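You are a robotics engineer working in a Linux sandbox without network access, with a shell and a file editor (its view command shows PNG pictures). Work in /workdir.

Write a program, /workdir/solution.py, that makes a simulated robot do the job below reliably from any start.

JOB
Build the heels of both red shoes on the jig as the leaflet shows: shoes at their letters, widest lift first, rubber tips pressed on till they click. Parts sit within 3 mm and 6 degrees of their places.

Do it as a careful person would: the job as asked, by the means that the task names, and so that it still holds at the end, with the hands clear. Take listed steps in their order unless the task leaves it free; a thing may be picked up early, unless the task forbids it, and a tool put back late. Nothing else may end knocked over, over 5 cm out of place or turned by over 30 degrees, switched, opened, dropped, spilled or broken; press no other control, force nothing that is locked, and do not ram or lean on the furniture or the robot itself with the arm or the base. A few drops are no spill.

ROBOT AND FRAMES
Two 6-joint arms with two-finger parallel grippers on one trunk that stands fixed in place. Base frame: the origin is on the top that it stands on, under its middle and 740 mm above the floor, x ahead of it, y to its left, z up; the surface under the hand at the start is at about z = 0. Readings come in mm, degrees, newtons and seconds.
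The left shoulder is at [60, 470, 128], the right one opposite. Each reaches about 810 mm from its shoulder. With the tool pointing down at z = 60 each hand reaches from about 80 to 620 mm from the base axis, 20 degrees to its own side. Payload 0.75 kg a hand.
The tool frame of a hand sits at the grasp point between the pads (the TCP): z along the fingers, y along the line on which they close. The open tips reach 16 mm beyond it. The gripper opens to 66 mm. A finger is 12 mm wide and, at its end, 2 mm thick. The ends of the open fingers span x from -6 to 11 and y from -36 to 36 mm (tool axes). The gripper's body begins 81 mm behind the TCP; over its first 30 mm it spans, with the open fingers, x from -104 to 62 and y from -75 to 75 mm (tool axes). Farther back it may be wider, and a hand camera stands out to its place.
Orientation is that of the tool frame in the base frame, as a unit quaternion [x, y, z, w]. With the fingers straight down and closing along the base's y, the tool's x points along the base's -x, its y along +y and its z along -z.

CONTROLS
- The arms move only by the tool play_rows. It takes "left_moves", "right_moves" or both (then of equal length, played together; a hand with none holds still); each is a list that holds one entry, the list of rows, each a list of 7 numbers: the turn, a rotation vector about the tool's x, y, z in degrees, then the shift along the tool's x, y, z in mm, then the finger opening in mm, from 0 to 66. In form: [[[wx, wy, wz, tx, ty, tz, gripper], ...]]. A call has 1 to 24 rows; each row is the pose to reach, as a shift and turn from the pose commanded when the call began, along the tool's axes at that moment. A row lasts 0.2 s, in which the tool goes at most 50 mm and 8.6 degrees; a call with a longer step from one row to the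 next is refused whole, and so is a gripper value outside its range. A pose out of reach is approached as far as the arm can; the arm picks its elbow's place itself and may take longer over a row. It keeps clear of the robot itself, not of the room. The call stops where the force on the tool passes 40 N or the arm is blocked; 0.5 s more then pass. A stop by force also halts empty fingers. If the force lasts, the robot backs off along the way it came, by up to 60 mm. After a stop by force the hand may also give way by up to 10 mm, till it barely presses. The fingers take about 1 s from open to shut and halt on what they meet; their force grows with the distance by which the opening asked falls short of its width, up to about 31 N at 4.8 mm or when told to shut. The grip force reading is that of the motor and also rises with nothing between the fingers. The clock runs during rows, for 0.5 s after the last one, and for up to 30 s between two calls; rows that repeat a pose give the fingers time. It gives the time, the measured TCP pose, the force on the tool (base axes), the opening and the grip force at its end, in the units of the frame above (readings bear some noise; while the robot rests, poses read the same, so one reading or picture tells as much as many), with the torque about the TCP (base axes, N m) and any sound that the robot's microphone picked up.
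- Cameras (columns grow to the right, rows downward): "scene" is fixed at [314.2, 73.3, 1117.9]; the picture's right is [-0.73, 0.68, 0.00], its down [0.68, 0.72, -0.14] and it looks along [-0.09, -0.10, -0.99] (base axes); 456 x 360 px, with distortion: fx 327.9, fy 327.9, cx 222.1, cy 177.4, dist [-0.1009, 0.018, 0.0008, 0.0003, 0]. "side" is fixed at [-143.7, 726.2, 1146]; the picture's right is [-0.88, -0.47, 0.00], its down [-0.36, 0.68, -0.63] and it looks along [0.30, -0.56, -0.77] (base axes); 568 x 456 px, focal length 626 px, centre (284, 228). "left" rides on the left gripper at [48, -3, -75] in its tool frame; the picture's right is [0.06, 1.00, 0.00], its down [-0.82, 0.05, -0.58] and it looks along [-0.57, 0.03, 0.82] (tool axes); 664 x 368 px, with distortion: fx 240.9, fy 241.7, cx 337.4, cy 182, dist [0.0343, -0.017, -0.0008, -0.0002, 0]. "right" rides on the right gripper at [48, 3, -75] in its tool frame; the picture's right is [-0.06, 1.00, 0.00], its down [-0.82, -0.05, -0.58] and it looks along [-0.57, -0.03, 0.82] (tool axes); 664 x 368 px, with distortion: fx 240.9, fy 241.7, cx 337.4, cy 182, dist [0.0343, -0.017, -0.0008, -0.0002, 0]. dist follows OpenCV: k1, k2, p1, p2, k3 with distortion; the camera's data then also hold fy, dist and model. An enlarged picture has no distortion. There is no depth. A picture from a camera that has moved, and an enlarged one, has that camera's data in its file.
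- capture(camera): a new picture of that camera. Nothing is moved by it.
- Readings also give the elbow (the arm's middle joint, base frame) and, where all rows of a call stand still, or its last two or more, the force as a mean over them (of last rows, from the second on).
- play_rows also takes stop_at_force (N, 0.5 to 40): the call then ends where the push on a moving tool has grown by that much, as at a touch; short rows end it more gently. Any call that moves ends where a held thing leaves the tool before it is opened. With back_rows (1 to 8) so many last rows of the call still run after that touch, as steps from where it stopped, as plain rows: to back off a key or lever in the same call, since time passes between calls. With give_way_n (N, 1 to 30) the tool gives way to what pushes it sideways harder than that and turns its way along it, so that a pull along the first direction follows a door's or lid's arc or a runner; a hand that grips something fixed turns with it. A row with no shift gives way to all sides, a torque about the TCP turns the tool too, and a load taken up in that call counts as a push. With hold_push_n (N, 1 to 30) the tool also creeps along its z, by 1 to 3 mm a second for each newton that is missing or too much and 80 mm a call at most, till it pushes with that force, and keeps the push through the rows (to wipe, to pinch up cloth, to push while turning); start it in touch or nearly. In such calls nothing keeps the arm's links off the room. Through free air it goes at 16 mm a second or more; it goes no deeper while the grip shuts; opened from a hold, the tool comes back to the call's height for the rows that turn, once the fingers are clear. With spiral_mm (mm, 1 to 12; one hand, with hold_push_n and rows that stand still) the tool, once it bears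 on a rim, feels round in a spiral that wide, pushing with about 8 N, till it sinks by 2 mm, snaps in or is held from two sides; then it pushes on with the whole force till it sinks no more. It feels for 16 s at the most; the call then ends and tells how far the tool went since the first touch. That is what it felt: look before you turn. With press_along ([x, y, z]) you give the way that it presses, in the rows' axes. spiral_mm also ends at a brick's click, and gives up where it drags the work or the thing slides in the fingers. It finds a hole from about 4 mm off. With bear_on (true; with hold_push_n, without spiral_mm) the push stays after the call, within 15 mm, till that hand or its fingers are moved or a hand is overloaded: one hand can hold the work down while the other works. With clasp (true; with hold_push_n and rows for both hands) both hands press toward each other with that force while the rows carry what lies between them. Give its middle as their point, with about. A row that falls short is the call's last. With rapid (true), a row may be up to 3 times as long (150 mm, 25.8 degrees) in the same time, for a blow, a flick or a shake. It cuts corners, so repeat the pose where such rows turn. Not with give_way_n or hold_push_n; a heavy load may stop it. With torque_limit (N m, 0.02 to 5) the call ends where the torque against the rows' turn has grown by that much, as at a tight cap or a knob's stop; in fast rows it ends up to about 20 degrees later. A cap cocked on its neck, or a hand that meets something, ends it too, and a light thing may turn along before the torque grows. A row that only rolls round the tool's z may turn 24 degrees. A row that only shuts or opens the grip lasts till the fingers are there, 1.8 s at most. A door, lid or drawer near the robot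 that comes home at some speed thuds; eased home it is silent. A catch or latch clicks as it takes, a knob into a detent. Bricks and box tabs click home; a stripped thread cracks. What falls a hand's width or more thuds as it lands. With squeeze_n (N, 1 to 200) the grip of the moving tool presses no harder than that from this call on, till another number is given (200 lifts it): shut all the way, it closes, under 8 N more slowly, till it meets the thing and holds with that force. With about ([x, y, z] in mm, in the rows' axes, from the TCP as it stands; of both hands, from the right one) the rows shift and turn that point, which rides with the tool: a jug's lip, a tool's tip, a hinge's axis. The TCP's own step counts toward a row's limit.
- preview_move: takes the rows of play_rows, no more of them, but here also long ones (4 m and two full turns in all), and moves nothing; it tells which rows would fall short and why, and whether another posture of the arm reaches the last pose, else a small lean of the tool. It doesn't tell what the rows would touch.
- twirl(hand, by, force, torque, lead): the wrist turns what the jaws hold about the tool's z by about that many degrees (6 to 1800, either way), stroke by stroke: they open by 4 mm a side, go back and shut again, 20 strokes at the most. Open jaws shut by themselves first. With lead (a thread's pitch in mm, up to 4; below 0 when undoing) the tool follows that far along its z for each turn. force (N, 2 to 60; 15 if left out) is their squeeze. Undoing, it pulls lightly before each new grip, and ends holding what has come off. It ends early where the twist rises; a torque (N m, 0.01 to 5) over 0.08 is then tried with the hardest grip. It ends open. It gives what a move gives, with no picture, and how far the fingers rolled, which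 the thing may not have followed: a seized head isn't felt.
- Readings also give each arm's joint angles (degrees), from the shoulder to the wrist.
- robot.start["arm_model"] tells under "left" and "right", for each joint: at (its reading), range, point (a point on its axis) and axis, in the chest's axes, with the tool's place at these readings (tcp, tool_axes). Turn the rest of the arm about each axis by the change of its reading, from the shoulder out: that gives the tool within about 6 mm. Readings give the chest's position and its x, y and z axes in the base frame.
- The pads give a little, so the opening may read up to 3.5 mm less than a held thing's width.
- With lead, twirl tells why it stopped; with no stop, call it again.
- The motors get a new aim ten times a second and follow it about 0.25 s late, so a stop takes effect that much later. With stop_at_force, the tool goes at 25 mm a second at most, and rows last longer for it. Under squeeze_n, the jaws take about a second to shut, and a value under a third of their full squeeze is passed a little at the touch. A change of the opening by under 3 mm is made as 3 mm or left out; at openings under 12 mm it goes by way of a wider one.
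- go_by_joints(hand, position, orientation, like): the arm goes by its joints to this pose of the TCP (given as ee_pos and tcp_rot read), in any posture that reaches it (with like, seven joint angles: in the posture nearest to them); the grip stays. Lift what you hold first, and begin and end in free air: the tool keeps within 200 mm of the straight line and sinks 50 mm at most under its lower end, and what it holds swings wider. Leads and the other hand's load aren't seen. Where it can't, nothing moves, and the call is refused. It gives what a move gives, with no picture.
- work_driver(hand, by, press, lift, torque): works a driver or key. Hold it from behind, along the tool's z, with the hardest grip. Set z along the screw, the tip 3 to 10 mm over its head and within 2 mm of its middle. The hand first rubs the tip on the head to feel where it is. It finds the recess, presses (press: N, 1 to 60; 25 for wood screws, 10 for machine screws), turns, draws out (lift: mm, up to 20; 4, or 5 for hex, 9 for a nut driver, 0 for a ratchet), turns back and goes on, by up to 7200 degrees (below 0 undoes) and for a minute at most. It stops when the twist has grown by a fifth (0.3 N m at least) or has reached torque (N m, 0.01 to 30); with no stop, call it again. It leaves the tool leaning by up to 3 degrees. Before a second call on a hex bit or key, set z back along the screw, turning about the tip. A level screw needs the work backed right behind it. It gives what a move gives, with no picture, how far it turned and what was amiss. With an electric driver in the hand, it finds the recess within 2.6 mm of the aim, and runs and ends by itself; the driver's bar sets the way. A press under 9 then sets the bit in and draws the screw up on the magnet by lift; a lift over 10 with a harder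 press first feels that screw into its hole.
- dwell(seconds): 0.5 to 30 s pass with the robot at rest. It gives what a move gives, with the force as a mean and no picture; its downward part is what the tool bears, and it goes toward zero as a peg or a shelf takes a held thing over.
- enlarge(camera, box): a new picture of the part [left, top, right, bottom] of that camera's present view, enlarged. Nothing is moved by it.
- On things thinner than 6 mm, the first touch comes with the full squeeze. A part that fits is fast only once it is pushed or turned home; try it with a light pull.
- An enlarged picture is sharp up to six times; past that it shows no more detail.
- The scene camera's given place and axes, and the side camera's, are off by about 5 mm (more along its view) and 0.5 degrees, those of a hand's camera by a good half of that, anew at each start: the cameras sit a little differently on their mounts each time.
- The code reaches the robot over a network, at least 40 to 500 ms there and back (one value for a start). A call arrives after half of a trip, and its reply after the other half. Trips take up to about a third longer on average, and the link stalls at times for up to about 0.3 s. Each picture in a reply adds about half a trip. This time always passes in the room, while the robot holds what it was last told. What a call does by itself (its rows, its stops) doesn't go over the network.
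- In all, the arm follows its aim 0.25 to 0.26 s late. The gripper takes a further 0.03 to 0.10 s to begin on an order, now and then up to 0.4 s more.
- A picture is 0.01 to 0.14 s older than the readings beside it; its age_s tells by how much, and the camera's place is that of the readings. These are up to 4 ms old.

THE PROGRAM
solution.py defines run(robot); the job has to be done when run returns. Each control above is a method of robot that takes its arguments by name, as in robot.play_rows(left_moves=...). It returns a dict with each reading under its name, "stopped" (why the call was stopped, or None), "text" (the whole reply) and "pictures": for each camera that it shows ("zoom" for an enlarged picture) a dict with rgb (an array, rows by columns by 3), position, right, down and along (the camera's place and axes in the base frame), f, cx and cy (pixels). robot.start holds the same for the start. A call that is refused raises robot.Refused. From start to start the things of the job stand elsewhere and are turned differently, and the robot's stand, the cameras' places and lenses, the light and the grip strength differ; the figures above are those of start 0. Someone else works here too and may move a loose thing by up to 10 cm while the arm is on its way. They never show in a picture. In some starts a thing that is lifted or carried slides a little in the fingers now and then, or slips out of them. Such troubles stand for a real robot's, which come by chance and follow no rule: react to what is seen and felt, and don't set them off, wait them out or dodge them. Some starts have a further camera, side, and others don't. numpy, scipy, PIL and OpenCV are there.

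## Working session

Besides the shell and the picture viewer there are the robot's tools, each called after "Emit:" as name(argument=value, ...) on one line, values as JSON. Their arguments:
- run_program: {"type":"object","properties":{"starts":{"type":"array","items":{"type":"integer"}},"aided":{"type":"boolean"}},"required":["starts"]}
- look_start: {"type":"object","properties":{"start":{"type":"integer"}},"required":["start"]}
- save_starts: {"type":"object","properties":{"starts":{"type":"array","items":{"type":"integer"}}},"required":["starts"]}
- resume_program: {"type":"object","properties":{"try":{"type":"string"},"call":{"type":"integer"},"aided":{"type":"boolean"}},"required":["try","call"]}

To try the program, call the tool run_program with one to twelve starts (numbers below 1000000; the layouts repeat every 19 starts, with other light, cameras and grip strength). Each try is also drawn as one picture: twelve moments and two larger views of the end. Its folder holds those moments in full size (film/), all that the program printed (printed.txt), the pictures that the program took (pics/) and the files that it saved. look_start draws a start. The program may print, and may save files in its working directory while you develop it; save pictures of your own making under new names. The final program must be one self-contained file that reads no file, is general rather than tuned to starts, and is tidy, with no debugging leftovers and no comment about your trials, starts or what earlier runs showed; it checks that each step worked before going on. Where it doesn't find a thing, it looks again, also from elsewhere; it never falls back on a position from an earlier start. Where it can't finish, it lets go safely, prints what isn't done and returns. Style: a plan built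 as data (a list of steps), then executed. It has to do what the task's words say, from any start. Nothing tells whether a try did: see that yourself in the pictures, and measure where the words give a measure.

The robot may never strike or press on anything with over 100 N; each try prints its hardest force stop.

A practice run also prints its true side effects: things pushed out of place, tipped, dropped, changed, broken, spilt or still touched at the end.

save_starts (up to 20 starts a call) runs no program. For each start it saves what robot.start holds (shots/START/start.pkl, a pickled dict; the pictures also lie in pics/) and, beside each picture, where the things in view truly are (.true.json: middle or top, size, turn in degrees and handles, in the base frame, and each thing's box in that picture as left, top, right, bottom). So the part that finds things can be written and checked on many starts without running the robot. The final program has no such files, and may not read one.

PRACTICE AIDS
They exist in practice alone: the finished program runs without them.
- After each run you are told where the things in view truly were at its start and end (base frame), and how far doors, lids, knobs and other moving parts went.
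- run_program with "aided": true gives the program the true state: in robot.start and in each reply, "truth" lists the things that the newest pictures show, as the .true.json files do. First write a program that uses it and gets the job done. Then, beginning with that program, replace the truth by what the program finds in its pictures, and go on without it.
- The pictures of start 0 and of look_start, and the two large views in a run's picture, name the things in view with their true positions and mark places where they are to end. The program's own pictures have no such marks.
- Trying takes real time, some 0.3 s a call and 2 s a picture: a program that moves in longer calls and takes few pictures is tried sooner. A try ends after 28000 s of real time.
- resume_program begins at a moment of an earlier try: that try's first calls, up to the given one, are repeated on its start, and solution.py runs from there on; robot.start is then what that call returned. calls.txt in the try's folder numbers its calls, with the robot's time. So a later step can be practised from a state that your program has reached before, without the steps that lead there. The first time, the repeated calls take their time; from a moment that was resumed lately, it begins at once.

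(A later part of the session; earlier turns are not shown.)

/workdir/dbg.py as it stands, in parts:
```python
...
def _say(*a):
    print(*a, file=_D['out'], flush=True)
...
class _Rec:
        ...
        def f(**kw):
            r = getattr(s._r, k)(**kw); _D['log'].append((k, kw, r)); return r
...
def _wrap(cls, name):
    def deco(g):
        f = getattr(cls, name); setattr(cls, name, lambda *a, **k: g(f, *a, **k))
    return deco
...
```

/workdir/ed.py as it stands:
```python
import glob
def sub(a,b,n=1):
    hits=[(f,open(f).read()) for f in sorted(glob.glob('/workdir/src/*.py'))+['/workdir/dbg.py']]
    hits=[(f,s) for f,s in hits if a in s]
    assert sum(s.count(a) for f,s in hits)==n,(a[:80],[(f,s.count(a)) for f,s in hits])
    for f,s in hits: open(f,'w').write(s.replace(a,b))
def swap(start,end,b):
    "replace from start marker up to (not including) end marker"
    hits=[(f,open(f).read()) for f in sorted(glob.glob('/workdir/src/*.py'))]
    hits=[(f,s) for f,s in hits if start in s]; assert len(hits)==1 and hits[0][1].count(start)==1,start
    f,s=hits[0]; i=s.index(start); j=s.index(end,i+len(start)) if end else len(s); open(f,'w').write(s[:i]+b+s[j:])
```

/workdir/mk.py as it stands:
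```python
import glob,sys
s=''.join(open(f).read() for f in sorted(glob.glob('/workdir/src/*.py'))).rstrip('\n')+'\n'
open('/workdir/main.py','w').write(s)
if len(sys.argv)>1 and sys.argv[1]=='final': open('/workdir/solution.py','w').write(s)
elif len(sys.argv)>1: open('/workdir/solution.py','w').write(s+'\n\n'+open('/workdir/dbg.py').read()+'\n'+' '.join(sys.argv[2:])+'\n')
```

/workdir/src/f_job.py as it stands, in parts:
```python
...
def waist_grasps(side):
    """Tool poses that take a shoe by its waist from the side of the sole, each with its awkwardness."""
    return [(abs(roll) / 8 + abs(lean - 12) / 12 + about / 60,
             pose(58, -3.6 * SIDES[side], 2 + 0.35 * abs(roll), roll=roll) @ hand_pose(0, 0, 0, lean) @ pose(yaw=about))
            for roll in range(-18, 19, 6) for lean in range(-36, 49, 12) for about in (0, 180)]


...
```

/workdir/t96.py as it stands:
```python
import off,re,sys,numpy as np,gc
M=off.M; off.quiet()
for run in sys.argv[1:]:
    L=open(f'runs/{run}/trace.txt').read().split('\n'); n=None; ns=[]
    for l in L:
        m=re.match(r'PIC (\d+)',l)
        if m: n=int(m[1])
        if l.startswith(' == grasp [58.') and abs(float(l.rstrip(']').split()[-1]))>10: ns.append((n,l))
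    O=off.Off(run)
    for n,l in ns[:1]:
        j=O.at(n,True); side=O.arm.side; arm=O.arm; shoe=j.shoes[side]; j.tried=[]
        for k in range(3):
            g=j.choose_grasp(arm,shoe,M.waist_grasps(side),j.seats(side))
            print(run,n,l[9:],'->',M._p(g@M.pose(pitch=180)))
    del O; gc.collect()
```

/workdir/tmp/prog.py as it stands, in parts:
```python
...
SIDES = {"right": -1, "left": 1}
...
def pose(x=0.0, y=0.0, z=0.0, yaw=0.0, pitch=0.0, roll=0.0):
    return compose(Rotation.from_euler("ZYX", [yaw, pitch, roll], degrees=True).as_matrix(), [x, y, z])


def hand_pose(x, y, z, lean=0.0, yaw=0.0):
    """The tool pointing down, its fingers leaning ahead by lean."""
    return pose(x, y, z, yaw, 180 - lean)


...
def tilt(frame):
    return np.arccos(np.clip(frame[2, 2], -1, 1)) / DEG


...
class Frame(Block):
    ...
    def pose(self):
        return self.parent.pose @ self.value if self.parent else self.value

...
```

```bash
cd /workdir && cat > e3.py <<'EOF'
from ed import *
sub('''    return [(abs(roll) / 8 + abs(lean - 12) / 12 + about / 60,''','''    return [((roll / 9) ** 2 + abs(lean - 12) / 12 + about / 60,''')
EOF
python e3.py; timeout 500 python t96.py 040_start378 038_start344 036_start302 029_start112 040_start363 038_start359 | awk 'NR%3==1'; sed -n 150,200p dbg.py
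```

```text
040_start378 24  [58.   3.6 10.4] ypr[  4.9 -10.9 -24.5] -> [58.   3.6  6.2] ypr[  2.5 -11.7 -12.3]
038_start344 22  [58.   3.6 10.4] ypr[  4.9 -10.9 -24.5] -> [58.   3.6  6.2] ypr[  5.3 -23.4 -13.1]
036_start302 28  [58.   3.6 10.4] ypr[  4.9 -10.9 -24.5] -> [58.   3.6  6.2] ypr[  2.5 -11.7 -12.3]
029_start112 17  [58.   3.6 10.4] ypr[  4.9 -10.9 -24.5] -> [58.   3.6  6.2] ypr[  0.   0. -12.]
040_start363 24  [58.   3.6  6.2] ypr[  2.5 -11.7 -12.3] -> [58.   3.6  6.2] ypr[  2.5 -11.7 -12.3]
038_start359 23  [58.   3.6  8.3] ypr[  3.8 -11.4 -18.4] -> [58.   3.6  6.2] ypr[  0.   0. -12.]
    "acts as if things had been moved, by shifting where they are believed to be"
    rnd = np.random.default_rng()
    def shift(things, about, dx, dy, yaw):
        c = about.pose[:3, 3] * [1, 1, 0]; M = pose(*(c + [dx, dy, 0]), yaw=yaw) @ pose(*-c)
        for t in things: t.value = (inv(t.parent.pose) if t.parent else np.eye(4)) @ M @ t.pose
        _say('MOVE', [t.name for t in things], dx, dy, yaw)
    pm = lambda: rnd.choice([1, -1])
    todo = {'set the right shoe on the jig': lambda j: shift([j.shoes['right']], j.shoes['right'], 35 * pm(), -75, 20 * pm()),
            'set the left shoe on the jig': lambda j: shift([j.jig], j.jig, -rnd.uniform(20, 60), rnd.uniform(-50, 50), 10 * pm()),
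            'put the cream lift on the right shoe': lambda j: shift([j.parts['right', 'cream lift']], j.parts['right', 'cream lift'], 42 * pm(), -40, 20 * pm()),
            'put the orange lift on the left shoe': lambda j: shift([j.boards['left']] + [j.parts['left', n] for n in list(PARTS)[2:]], j.boards['left'], 40 * pm(), 45, 8 * pm()),
            'put the grey lift on the right shoe': lambda j: shift([j.jig], j.jig, -rnd.uniform(20, 60), rnd.uniform(-50, 50), 8 * pm())}
    if only: todo = {k: v for k, v in todo.items() if k in ('set the left shoe on the jig', 'put the grey lift on the right shoe')}; todo['put the brown lift on the left shoe'] = lambda j: shift([j.jig], j.jig, rnd.uniform(-25, 25), rnd.uniform(-25, 25), 4 * pm()); todo['make sure of the left shoe'] = lambda j: shift([j.jig], j.jig, rnd.uniform(-60, 30), rnd.uniform(-70, 70), 8 * pm())
    def wrap(st):
        def g(j, *a):
            if st.text in todo: todo.pop(st.text)(j)
            return st.action(j, *a)
        return st._replace(action=g)
    PLAN[:] = [wrap(s) for s in PLAN]
@_wrap(Arm, 'move')
def _(f, s, *g, **k):
    for x in g:
        r = s.posture(x)[1]
        if r > 1: _say(' == SHORT move %.1f' % r, _p(x @ pose(pitch=180)))
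    return f(s, *g, **k)
@_wrap(Arm, 'approach')
def _(f, s, g, away=UP, via=(), *a, **k):
    for i, x in enumerate([g, *via]):
        r = s.posture(x)[1]
        if r > 1: _say(' == SHORT', 'via' if i else 'approach', '%.1f' % r, _p(x @ pose(pitch=180)))
    return f(s, g, away, via, *a, **k)
```

```bash
cd /workdir && cat >> dbg.py <<'EOF'

def _roll_test():
    "forces the bad waist grasp once on a lying shoe"
    left = [1]
    @_wrap(Job, 'choose_grasp')
    def _(f, s, arm, thing, grasps, places):
        r = f(s, arm, thing, grasps, places)
        if left and thing.landmark and tilt(thing.pose) > 48 and abs(r[0, 3] - 58) < 1:
            left.pop(); s.tried.pop(); roll = -27 * np.sign(thing.pose[2, 1])
            r = pose(58, -3.6 * SIDES[arm.side], 2 + 0.35 * abs(roll), roll=roll) @ hand_pose(0, 0, 0, 12); _say('FORCED')
        return r
EOF
python mk.py dev "_roll_test(); _D['stop']='put the brown'"
```

```text
(no output)
```

Emit:
run_program(starts=[378,302,344,112])

```text
start 378: the program ran to its end; ended at 534 s after 171 calls; force stops 0; side effects: none; picture: runs/041_start378/film.png
truly, at the start (base frame, mm): heeling jig middle [330.0, -25.0, 59.0], turned -90.0 degrees; left red shoe middle [346.0, 168.0, 73.0], turned 3.0 degrees; brown heel lift middle [339.0, 267.0, 20.0], turned 3.0 degrees; cream heel lift middle [254.0, 262.0, 20.0], turned 3.0 degrees; orange heel lift middle [424.0, 271.0, 20.0], turned 3.0 degrees; grey heel lift middle [335.0, 349.0, 20.0], turned 3.0 degrees; right red shoe middle [257.0, -166.0, 29.0], turned -158.0 degrees; brown heel lift middle [421.0, -402.0, 20.0], turned 1.0 degrees; cream heel lift middle [337.0, -404.0, 20.0], turned 1.0 degrees; orange heel lift middle [250.0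, -323.0, 20.0], turned 1.0 degrees; grey heel lift middle [335.0, -322.0, 20.0], turned 1.0 degrees; rubber heel tip middle [420.0, 353.0, 20.0], turned 3.0 degrees; rubber heel tip middle [252.0, -405.0, 20.0], turned 1.0 degrees; right heel parts board middle [337.0, -310.0, 51.0], turned -89.0 degrees; left heel parts board middle [341.0, 255.0, 51.0], turned -87.0 degrees; leaflet middle [611.0, -121.0, 133.0], turned -96.0 degrees
truly, at the end (base frame, mm): heeling jig middle [330.0, -25.0, 59.0], turned -90.0 degrees; left red shoe middle [330.0, 28.0, 89.0], turned 0.0 degrees; brown heel lift middle [339.0, 267.0, 20.0], turned 3.0 degrees; cream heel lift middle [254.0, 262.0, 20.0], turned 3.0 degrees; orange heel lift middle [424.0, 271.0, 20.0], turned 3.0 degrees; grey heel lift middle [335.0, 349.0, 20.0], turned 3.0 degrees; right red shoe middle [330.0, -78.0, 89.0], turned 0.0 degrees; brown heel lift middle [421.0, -402.0, 20.0], turned 1.0 degrees; cream heel lift middle [337.0, -404.0, 20.0], turned 1.0 degrees; orange heel lift middle [250.0, -323.0, 20.0], turned 1.0 degrees; grey heel lift middle [335.0, -322.0, 20.0], turned 1.0 degrees; rubber heel tip middle [420.0, 353.0, 20.0], turned 3.0 degrees; rubber heel tip middle [252.0, -405.0, 20.0], turned 1.0 degrees; right heel parts board middle [337.0, -310.0, 51.0], turned -89.0 degrees; left heel parts board middle [341.0, 255.0, 51.0], turned -87.0 degrees; duster middle [264.0, 505.0, 19.0], its own corners [[333.0, 550.0, 1.0], [312.0, 476.0, 18.0], [174.0, 454.0, 1.0], [177.0, 536.0, 11.0]], 24% lying open
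Setback at 'set the right shoe on the jig': the right shoe has yet to be taken by its waist
Setback at 'set the right shoe on the jig': the right shoe is not where it was
Setback at 'set the right shoe on the jig': the right shoe is not where it was

start 302: the program ran to its end; ended at 372 s after 141 calls; force stops 0; side effects: none; picture: runs/041_start302/film.png
truly, at the start (base frame, mm): heeling jig middle [330.0, -25.0, 59.0], turned -90.0 degrees; left red shoe middle [346.0, 168.0, 73.0], turned 3.0 degrees; brown heel lift middle [339.0, 267.0, 20.0], turned 3.0 degrees; cream heel lift middle [254.0, 262.0, 20.0], turned 3.0 degrees; orange heel lift middle [424.0, 271.0, 20.0], turned 3.0 degrees; grey heel lift middle [335.0, 348.0, 20.0], turned 3.0 degrees; right red shoe middle [257.0, -166.0, 29.0], turned -158.0 degrees; brown heel lift middle [421.0, -403.0, 20.0], turned 1.0 degrees; cream heel lift middle [336.0, -404.0, 20.0], turned 1.0 degrees; orange heel lift middle [250.0, -323.0, 20.0], turned 1.0 degrees; grey heel lift middle [335.0, -322.0, 20.0], turned 1.0 degrees; rubber heel tip middle [420.0, 353.0, 20.0], turned 3.0 degrees; rubber heel tip middle [252.0, -405.0, 20.0], turned 1.0 degrees; right heel parts board middle [337.0, -310.0, 51.0], turned -89.0 degrees; duster middle [264.0, 505.0, 19.0], its own corners [[333.0, 550.0, 1.0], [312.0, 476.0, 18.0], [174.0, 454.0, 1.0], [177.0, 536.0, 11.0]], 24% lying open; lasting pin middle [492.0, 670.0, 26.0], turned -90.0 degrees
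truly, at the end (base frame, mm): heeling jig middle [330.0, -25.0, 59.0], turned -90.0 degrees; left red shoe middle [330.0, 28.0, 89.0], turned 1.0 degrees; brown heel lift middle [339.0, 267.0, 20.0], turned 3.0 degrees; cream heel lift middle [254.0, 262.0, 20.0], turned 3.0 degrees; orange heel lift middle [424.0, 271.0, 20.0], turned 3.0 degrees; grey heel lift middle [335.0, 349.0, 20.0], turned 3.0 degrees; right red shoe middle [330.0, -78.0, 89.0], turned 0.0 degrees; brown heel lift middle [421.0, -403.0, 20.0], turned 1.0 degrees; cream heel lift middle [336.0, -404.0, 20.0], turned 1.0 degrees; orange heel lift middle [250.0, -323.0, 20.0], turned 1.0 degrees; grey heel lift middle [335.0, -322.0, 20.0], turned 1.0 degrees; rubber heel tip middle [420.0, 353.0, 20.0], turned 3.0 degrees; rubber heel tip middle [252.0, -405.0, 20.0], turned 1.0 degrees; right heel parts board middle [337.0, -310.0, 51.0], turned -89.0 degrees; left heel parts board middle [342.0, 255.0, 51.0], turned -87.0 degrees; duster middle [264.0, 505.0, 19.0], its own corners [[333.0, 550.0, 1.0], [312.0, 476.0, 18.0], [174.0, 454.0, 1.0], [177.0, 536.0, 11.0]], 24% lying open
Setback at 'set the right shoe on the jig': the right shoe has yet to be taken by its waist

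start 344: the program ran to its end; ended at 443 s after 163 calls; force stops 0; side effects: none; picture: runs/041_start344/film.png
truly, at the start (base frame, mm): heeling jig middle [330.0, 75.0, 59.0], turned -90.0 degrees; left red shoe middle [314.0, 243.0, 67.0], turned -1.0 degrees; brown heel lift middle [338.0, 357.0, 20.0], turned 0.0 degrees; cream heel lift middle [253.0, 357.0, 20.0], turned 0.0 degrees; orange heel lift middle [423.0, 357.0, 20.0], turned 0.0 degrees; grey heel lift middle [339.0, 439.0, 20.0], turned 0.0 degrees; right red shoe middle [303.0, -77.0, 33.0], turned -147.0 degrees; brown heel lift middle [448.0, -288.0, 20.0], turned -2.0 degrees; cream heel lift middle [364.0, -285.0, 20.0], turned -2.0 degrees; orange heel lift middle [281.0, -200.0, 20.0], turned -2.0 degrees; grey heel lift middle [366.0, -203.0, 20.0], turned -2.0 degrees; rubber heel tip middle [424.0, 439.0, 20.0], turned 0.0 degrees; rubber heel tip middle [279.0, -282.0, 20.0], turned -2.0 degrees; right heel parts board middle [368.0, -191.0, 51.0], turned -92.0 degrees; left heel parts board middle [340.0, 345.0, 51.0], turned -90.0 degrees; leaflet middle [636.0, 131.0, 133.0], turned -93.0 degrees
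truly, at the end (base frame, mm): heeling jig middle [330.0, 75.0, 59.0], turned -90.0 degrees; left red shoe middle [330.0, 127.0, 89.0], turned 0.0 degrees; brown heel lift middle [338.0, 357.0, 20.0], turned 0.0 degrees; cream heel lift middle [253.0, 357.0, 20.0], turned 0.0 degrees; orange heel lift middle [424.0, 357.0, 20.0], turned 0.0 degrees; grey heel lift middle [339.0, 439.0, 20.0], turned 0.0 degrees; right red shoe middle [330.0, 22.0, 89.0], turned 0.0 degrees; brown heel lift middle [450.0, -287.0, 20.0], turned -2.0 degrees; cream heel lift middle [365.0, -284.0, 20.0], turned -2.0 degrees; orange heel lift middle [283.0, -199.0, 20.0], turned -2.0 degrees; grey heel lift middle [368.0, -202.0, 20.0], turned -2.0 degrees; rubber heel tip middle [424.0, 439.0, 20.0], turned 0.0 degrees; rubber heel tip middle [280.0, -281.0, 20.0], turned -2.0 degrees; left heel parts board middle [340.0, 345.0, 51.0], turned -90.0 degrees; right heel parts board middle [370.0, -190.0, 51.0], turned -92.0 degrees; duster middle [264.0, 605.0, 19.0], its own corners [[333.0, 650.0, 1.0], [312.0, 576.0, 18.0], [174.0, 554.0, 1.0], [177.0, 636.0, 11.0]], 24% lying open
Setback at 'set the right shoe on the jig': the right shoe has yet to be taken by its waist
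Setback at 'set the right shoe on the jig': the right shoe does not sit on the jig

start 112: the program ran to its end; ended at 420 s after 146 calls; force stops 0; side effects: none; picture: runs/041_start112/film.png
truly, at the start (base frame, mm): heeling jig middle [330.0, -25.0, 59.0], turned -90.0 degrees; left red shoe middle [346.0, 168.0, 73.0], turned 3.0 degrees; brown heel lift middle [339.0, 267.0, 20.0], turned 3.0 degrees; cream heel lift middle [254.0, 262.0, 20.0], turned 3.0 degrees; orange heel lift middle [424.0, 271.0, 20.0], turned 3.0 degrees; grey heel lift middle [335.0, 349.0, 20.0], turned 3.0 degrees; right red shoe middle [257.0, -166.0, 29.0], turned -158.0 degrees; brown heel lift middle [421.0, -402.0, 20.0], turned 1.0 degrees; cream heel lift middle [337.0, -404.0, 20.0], turned 1.0 degrees; orange heel lift middle [250.0, -323.0, 20.0], turned 1.0 degrees; grey heel lift middle [335.0, -322.0, 20.0], turned 1.0 degrees; rubber heel tip middle [420.0, 353.0, 20.0], turned 3.0 degrees; rubber heel tip middle [252.0, -405.0, 20.0], turned 1.0 degrees; right heel parts board middle [337.0, -310.0, 51.0], turned -89.0 degrees; left heel parts board middle [341.0, 255.0, 51.0], turned -87.0 degrees; leaflet middle [611.0, -121.0, 133.0], turned -96.0 degrees
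truly, at the end (base frame, mm): heeling jig middle [330.0, -25.0, 59.0], turned -90.0 degrees; left red shoe middle [330.0, 27.0, 89.0], turned 0.0 degrees; brown heel lift middle [339.0, 266.0, 20.0], turned 3.0 degrees; cream heel lift middle [254.0, 262.0, 20.0], turned 3.0 degrees; orange heel lift middle [424.0, 271.0, 20.0], turned 3.0 degrees; grey heel lift middle [335.0, 348.0, 20.0], turned 3.0 degrees; right red shoe middle [330.0, -78.0, 89.0], turned 0.0 degrees; brown heel lift middle [421.0, -402.0, 20.0], turned 1.0 degrees; cream heel lift middle [337.0, -404.0, 20.0], turned 1.0 degrees; orange heel lift middle [250.0, -323.0, 20.0], turned 1.0 degrees; grey heel lift middle [335.0, -322.0, 20.0], turned 1.0 degrees; rubber heel tip middle [420.0, 353.0, 20.0], turned 3.0 degrees; rubber heel tip middle [252.0, -405.0, 20.0], turned 1.0 degrees; right heel parts board middle [337.0, -310.0, 51.0], turned -89.0 degrees; left heel parts board middle [341.0, 255.0, 51.0], turned -87.0 degrees; duster middle [264.0, 505.0, 19.0], its own corners [[333.0, 550.0, 1.0], [312.0, 476.0, 18.0], [174.0, 454.0, 1.0], [177.0, 536.0, 11.0]], 24% lying open
Setback at 'set the right shoe on the jig': the right shoe has yet to be taken by its waist
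Setback at 'set the right shoe on the jig': the fingers do not get around the right shoe
```

```bash
cd /workdir && for s in 378 302 344 112; do echo "== $s"; grep -E "^(STEP|SETBACK|FORCED| == grasp| == advance| == SHORT)|right shoe n.* in hand" runs/041_start$s/trace.txt | awk '/STEP set the right/{p=1} /STEP set the left/{p=0} p' | sed 's/  */ /g; s/ sd .*//' | cut -c1-150 | uniq | head -60; done
```

```text
== 378
STEP set the right shoe on the jig call 35
 == grasp [85.5 9. -6. ] ypr[ 0. -31. -90.]
 == advance -1.3 miss [-0.6 -0.9 -1.8]
 + right shoe n33 sup0.94 sur9 col0.44 in hand [-70.8 -48.5 -9.9] ypr[30.8 -0.4 89. ]
 == advance 1.1 miss [1.3 1.2 1.1]
SETBACK the right shoe has yet to be taken by its waist call 64
STEP set the right shoe on the jig call 66
 == grasp [58. 3.6 6.2] ypr[ 0. 0. -12.]
FORCED
 == advance 0.9 miss [-2.3 0.3 3.2]
SETBACK the right shoe is not where it was call 84
 + right shoe n36 sup0.69 sur4 col0.08 WIDE15 in hand [-46.8 1.4 30.4] ypr[-3.4 40.7 14.9]
STEP set the right shoe on the jig call 86
 + right shoe n34 sup0.71 sur1 col0.09 in hand [-46.7 1.6 30.6] ypr[-3.7 40.8 14.7]
SETBACK the right shoe is not where it was call 94
 == advance 7.2 miss [2.5 0.3 7.2]
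STEP set the right shoe on the jig call 103
 == grasp [58. 3.6 6.2] ypr[ 2.5 -11.7 -12.3]
 == advance 0.6 miss [ 1.3 0.2 -0.8]
 + right shoe n97 sup0.92 sur8 col0.17 in hand [-56.5 -4.4 5.9] ypr[-0.1 12.1 11.2]
 + right shoe n95 sup0.85 sur11 col0.46 in hand [-57. -4.4 6.8] ypr[ 0. 12.4 11.2]
 + right shoe n97 sup0.82 sur4 col0.46 in hand [-57.5 -4.4 6.9] ypr[ 0. 12.4 11.2]
 + right shoe n95 sup0.94 sur1 col0.47 in hand [-57.5 -4.3 7.1] ypr[ 0. 12.6 11.2]
 + right shoe n95 sup0.94 sur0 col0.46 in hand [-57.6 -4.3 7.2] ypr[-0. 12.7 11.1]
 == advance -1.0 miss [-0.1 -0.2 -1. ]
 + right shoe n88 sup0.94 sur3 col0.47 in hand [-57.4 -4.1 7.8] ypr[-0.2 13.2 11. ]
 == advance 0.7 miss [-1. 0.3 0.7]
 + right shoe n87 sup0.97 sur1 col0.48 in hand [-57.3 -4.1 7.9] ypr[-0.2 13.4 10.9]
== 302
STEP set the right shoe on the jig call 34
 == grasp [85.5 9. -6. ] ypr[ 0. -31. -90.]
 == advance -0.2 miss [ 0.8 -0.9 -0.7]
 + right shoe n33 sup0.97 sur0 col0.39 in hand [-69.6 -47. -10.3] ypr[31.1 -0.6 89.9]
 == advance 1.2 miss [2.5 0.8 1.2]
SETBACK the right shoe has yet to be taken by its waist call 65
STEP set the right shoe on the jig call 67
 == grasp [58. 3.6 6.2] ypr[ 0. 0. -12.]
FORCED
 == advance 3.2 miss [-1. -0.2 5.1]
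 + right shoe n28 sup0.71 sur24 col0.22 WIDE5 in hand [-53.1 -0.5 33.4] ypr[-1.4 44.4 14.9]
 + right shoe n49 sup0.76 sur6 col0.24 WIDE15 in hand [-37.9 -0.6 18.9] ypr[-0.8 44.6 18. ]
 + right shoe n43 sup0.77 sur9 col0.17 in hand [-37.5 -0.3 19.5] ypr[-1.4 45.3 17.3]
 + right shoe n41 sup0.85 sur3 col0.16 WIDE5 in hand [-39.9 0.4 23.6] ypr[-2.6 47.3 15.3]
 + right shoe n42 sup0.79 sur4 col0.14 in hand [-39.9 0.7 24.3] ypr[-3.3 47.5 14.6]
 + right shoe n36 sup0.89 sur4 col0.11 WIDE5 in hand [-42.7 1.4 29.3] ypr[-4.8 49.4 12.3]
 + right shoe n36 sup0.89 sur3 col0.15 in hand [-42.3 1.5 29.8] ypr[-4.9 50.1 12.1]
 == advance -0.3 miss [ 1.3 -0.4 -0.3]
 + right shoe n39 sup1.00 sur2 col0.16 WIDE5 in hand [-39.7 2.4 31. ] ypr[-6.7 52.6 9.2]
 == advance 3.8 miss [0.4 1. 3.8]
 + right shoe n38 sup0.82 sur4 col0.16 WIDE5 in hand [-36.3 3.2 32.8] ypr[-8.7 55.1 4.6]
== 344
STEP set the right shoe on the jig call 35
 == grasp [81.8 8.5 0.2] ypr[ 0. -31. -66.]
 == advance -0.2 miss [-0.3 1. -0.3]
 == SHORT via 1.5 [302.5 -57.2 260. ] ypr[-173.9 -8. 3.1]
 + right shoe n56 sup0.93 sur4 col0.42 in hand [-71.3 -44.1 6.4] ypr[28.2 11.4 68.8]
 == advance 0.7 miss [1. 1. 0.7]
SETBACK the right shoe has yet to be taken by its waist call 59
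STEP set the right shoe on the jig call 61
 == grasp [58. 3.6 4.1] ypr[ 1.3 -11.9 -6.1]
FORCED
 == advance 3.0 miss [-2.6 0.9 5.6]
 + right shoe n70 sup0.99 sur4 col0.45 WIDE15 in hand [-53.5 1.3 14.5] ypr[-5. 30.4 15.8]
 + right shoe n67 sup0.91 sur20 col0.40 in hand [-53.3 1.4 16.2] ypr[-5.2 32.2 15.5]
 + right shoe n68 sup0.93 sur10 col0.37 in hand [-52.9 1.7 17.4] ypr[-5.6 33.3 15.2]
 + right shoe n68 sup0.87 sur3 col0.38 in hand [-52.9 1.7 18. ] ypr[-5.8 33.8 15. ]
 == advance 0.4 miss [1.1 0.2 0.4]
 + right shoe n63 sup0.92 sur2 col0.39 in hand [-52.7 1.8 18.4] ypr[-5.9 34.3 14.8]
 == advance 4.4 miss [-0.3 2.1 4.4]
 + right shoe n64 sup0.86 sur21 col0.35 in hand [-52.1 1.9 20.1] ypr[-6.2 35.8 14.2]
SETBACK the right shoe does not sit on the jig call 99
STEP set the right shoe on the jig call 100
 == grasp [58. 3.6 2. ] ypr[ 0. -12. 0.]
 == advance -0.1 miss [1. 1. 0.1]
 + right shoe n76 sup0.93 sur5 col0.38 in hand [-59. -3.4 11.7] ypr[-0.4 11.9 0.2]
 + right shoe n76 sup0.95 sur0 col0.39 in hand [-59.1 -3.4 11.8] ypr[-0.5 12. 0.2]
 + right shoe n76 sup0.93 sur0 col0.39 in hand [-59.1 -3.3 11.9] ypr[-0.5 12. 0.2]
 + right shoe n76 sup1.00 sur0 col0.38 in hand [-59.1 -3.3 11.9] ypr[-0.5 12.1 0.2]
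 + right shoe n76 sup0.99 sur0 col0.39 in hand [-59. -3.3 11.9] ypr[-0.5 12.1 0.3]
 + right shoe n76 sup0.99 sur0 col0.39 in hand [-59. -3.4 12. ] ypr[-0.5 12.1 0.3]
 == advance 0.3 miss [0.4 0.3 0.3]
 + right shoe n76 sup0.95 sur0 col0.39 in hand [-59. -3.4 12. ] ypr[-0.5 12.2 0.3]
 == advance 1.6 miss [ 0.1 -0. 1.6]
 + right shoe n75 sup0.96 sur0 col0.40 in hand [-59. -3.3 12.1] ypr[-0.5 12.2 0.3]
== 112
STEP set the right shoe on the jig call 35
 == grasp [85.5 9. -6. ] ypr[ 0. -31. -90.]
 == advance -0.2 miss [ 0.1 -0.7 -0.6]
 + right shoe n31 sup0.87 sur1 col0.38 in hand [-71.9 -49.5 -9.1] ypr[30.6 -0.4 89.7]
 == advance 2.0 miss [1.5 0.4 2. ]
SETBACK the right shoe has yet to be taken by its waist call 64
STEP set the right shoe on the jig call 66
 == grasp [58. 3.6 6.2] ypr[ 2.5 -11.7 -12.3]
FORCED
 == advance 7.0 miss [-3.8 1.1 11.9]
SETBACK the fingers do not get around the right shoe call 77
STEP set the right shoe on the jig call 79
 == grasp [58. 3.6 6.2] ypr[ 2.5 -11.7 -12.3]
 == advance -0.5 miss [ 0.7 -0.7 -1.6]
 + right shoe n76 sup1.00 sur3 col0.42 in hand [-58.3 -3.9 7.2] ypr[-0.1 11.4 11.4]
 + right shoe n75 sup0.95 sur2 col0.50 in hand [-58.3 -3.8 7.6] ypr[-0.2 11.8 11.3]
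 + right shoe n77 sup0.94 sur1 col0.50 in hand [-58.2 -3.7 7.8] ypr[-0.2 11.9 11.2]
 + right shoe n76 sup0.93 sur0 col0.50 in hand [-58.2 -3.7 7.8] ypr[-0.3 12. 11.2]
 == advance 0.4 miss [0.3 0.2 0.4]
 + right shoe n76 sup0.95 sur7 col0.51 in hand [-57.9 -3.4 8.8] ypr[-0.5 12.9 11. ]
 == advance 0.4 miss [-1.2 0.7 0.4]
 + right shoe n76 sup0.95 sur2 col0.51 in hand [-57.9 -3.4 8.9] ypr[-0.5 13. 10.8]
```

```bash
cd /workdir && python mk.py dev
```

```text
(no output)
```

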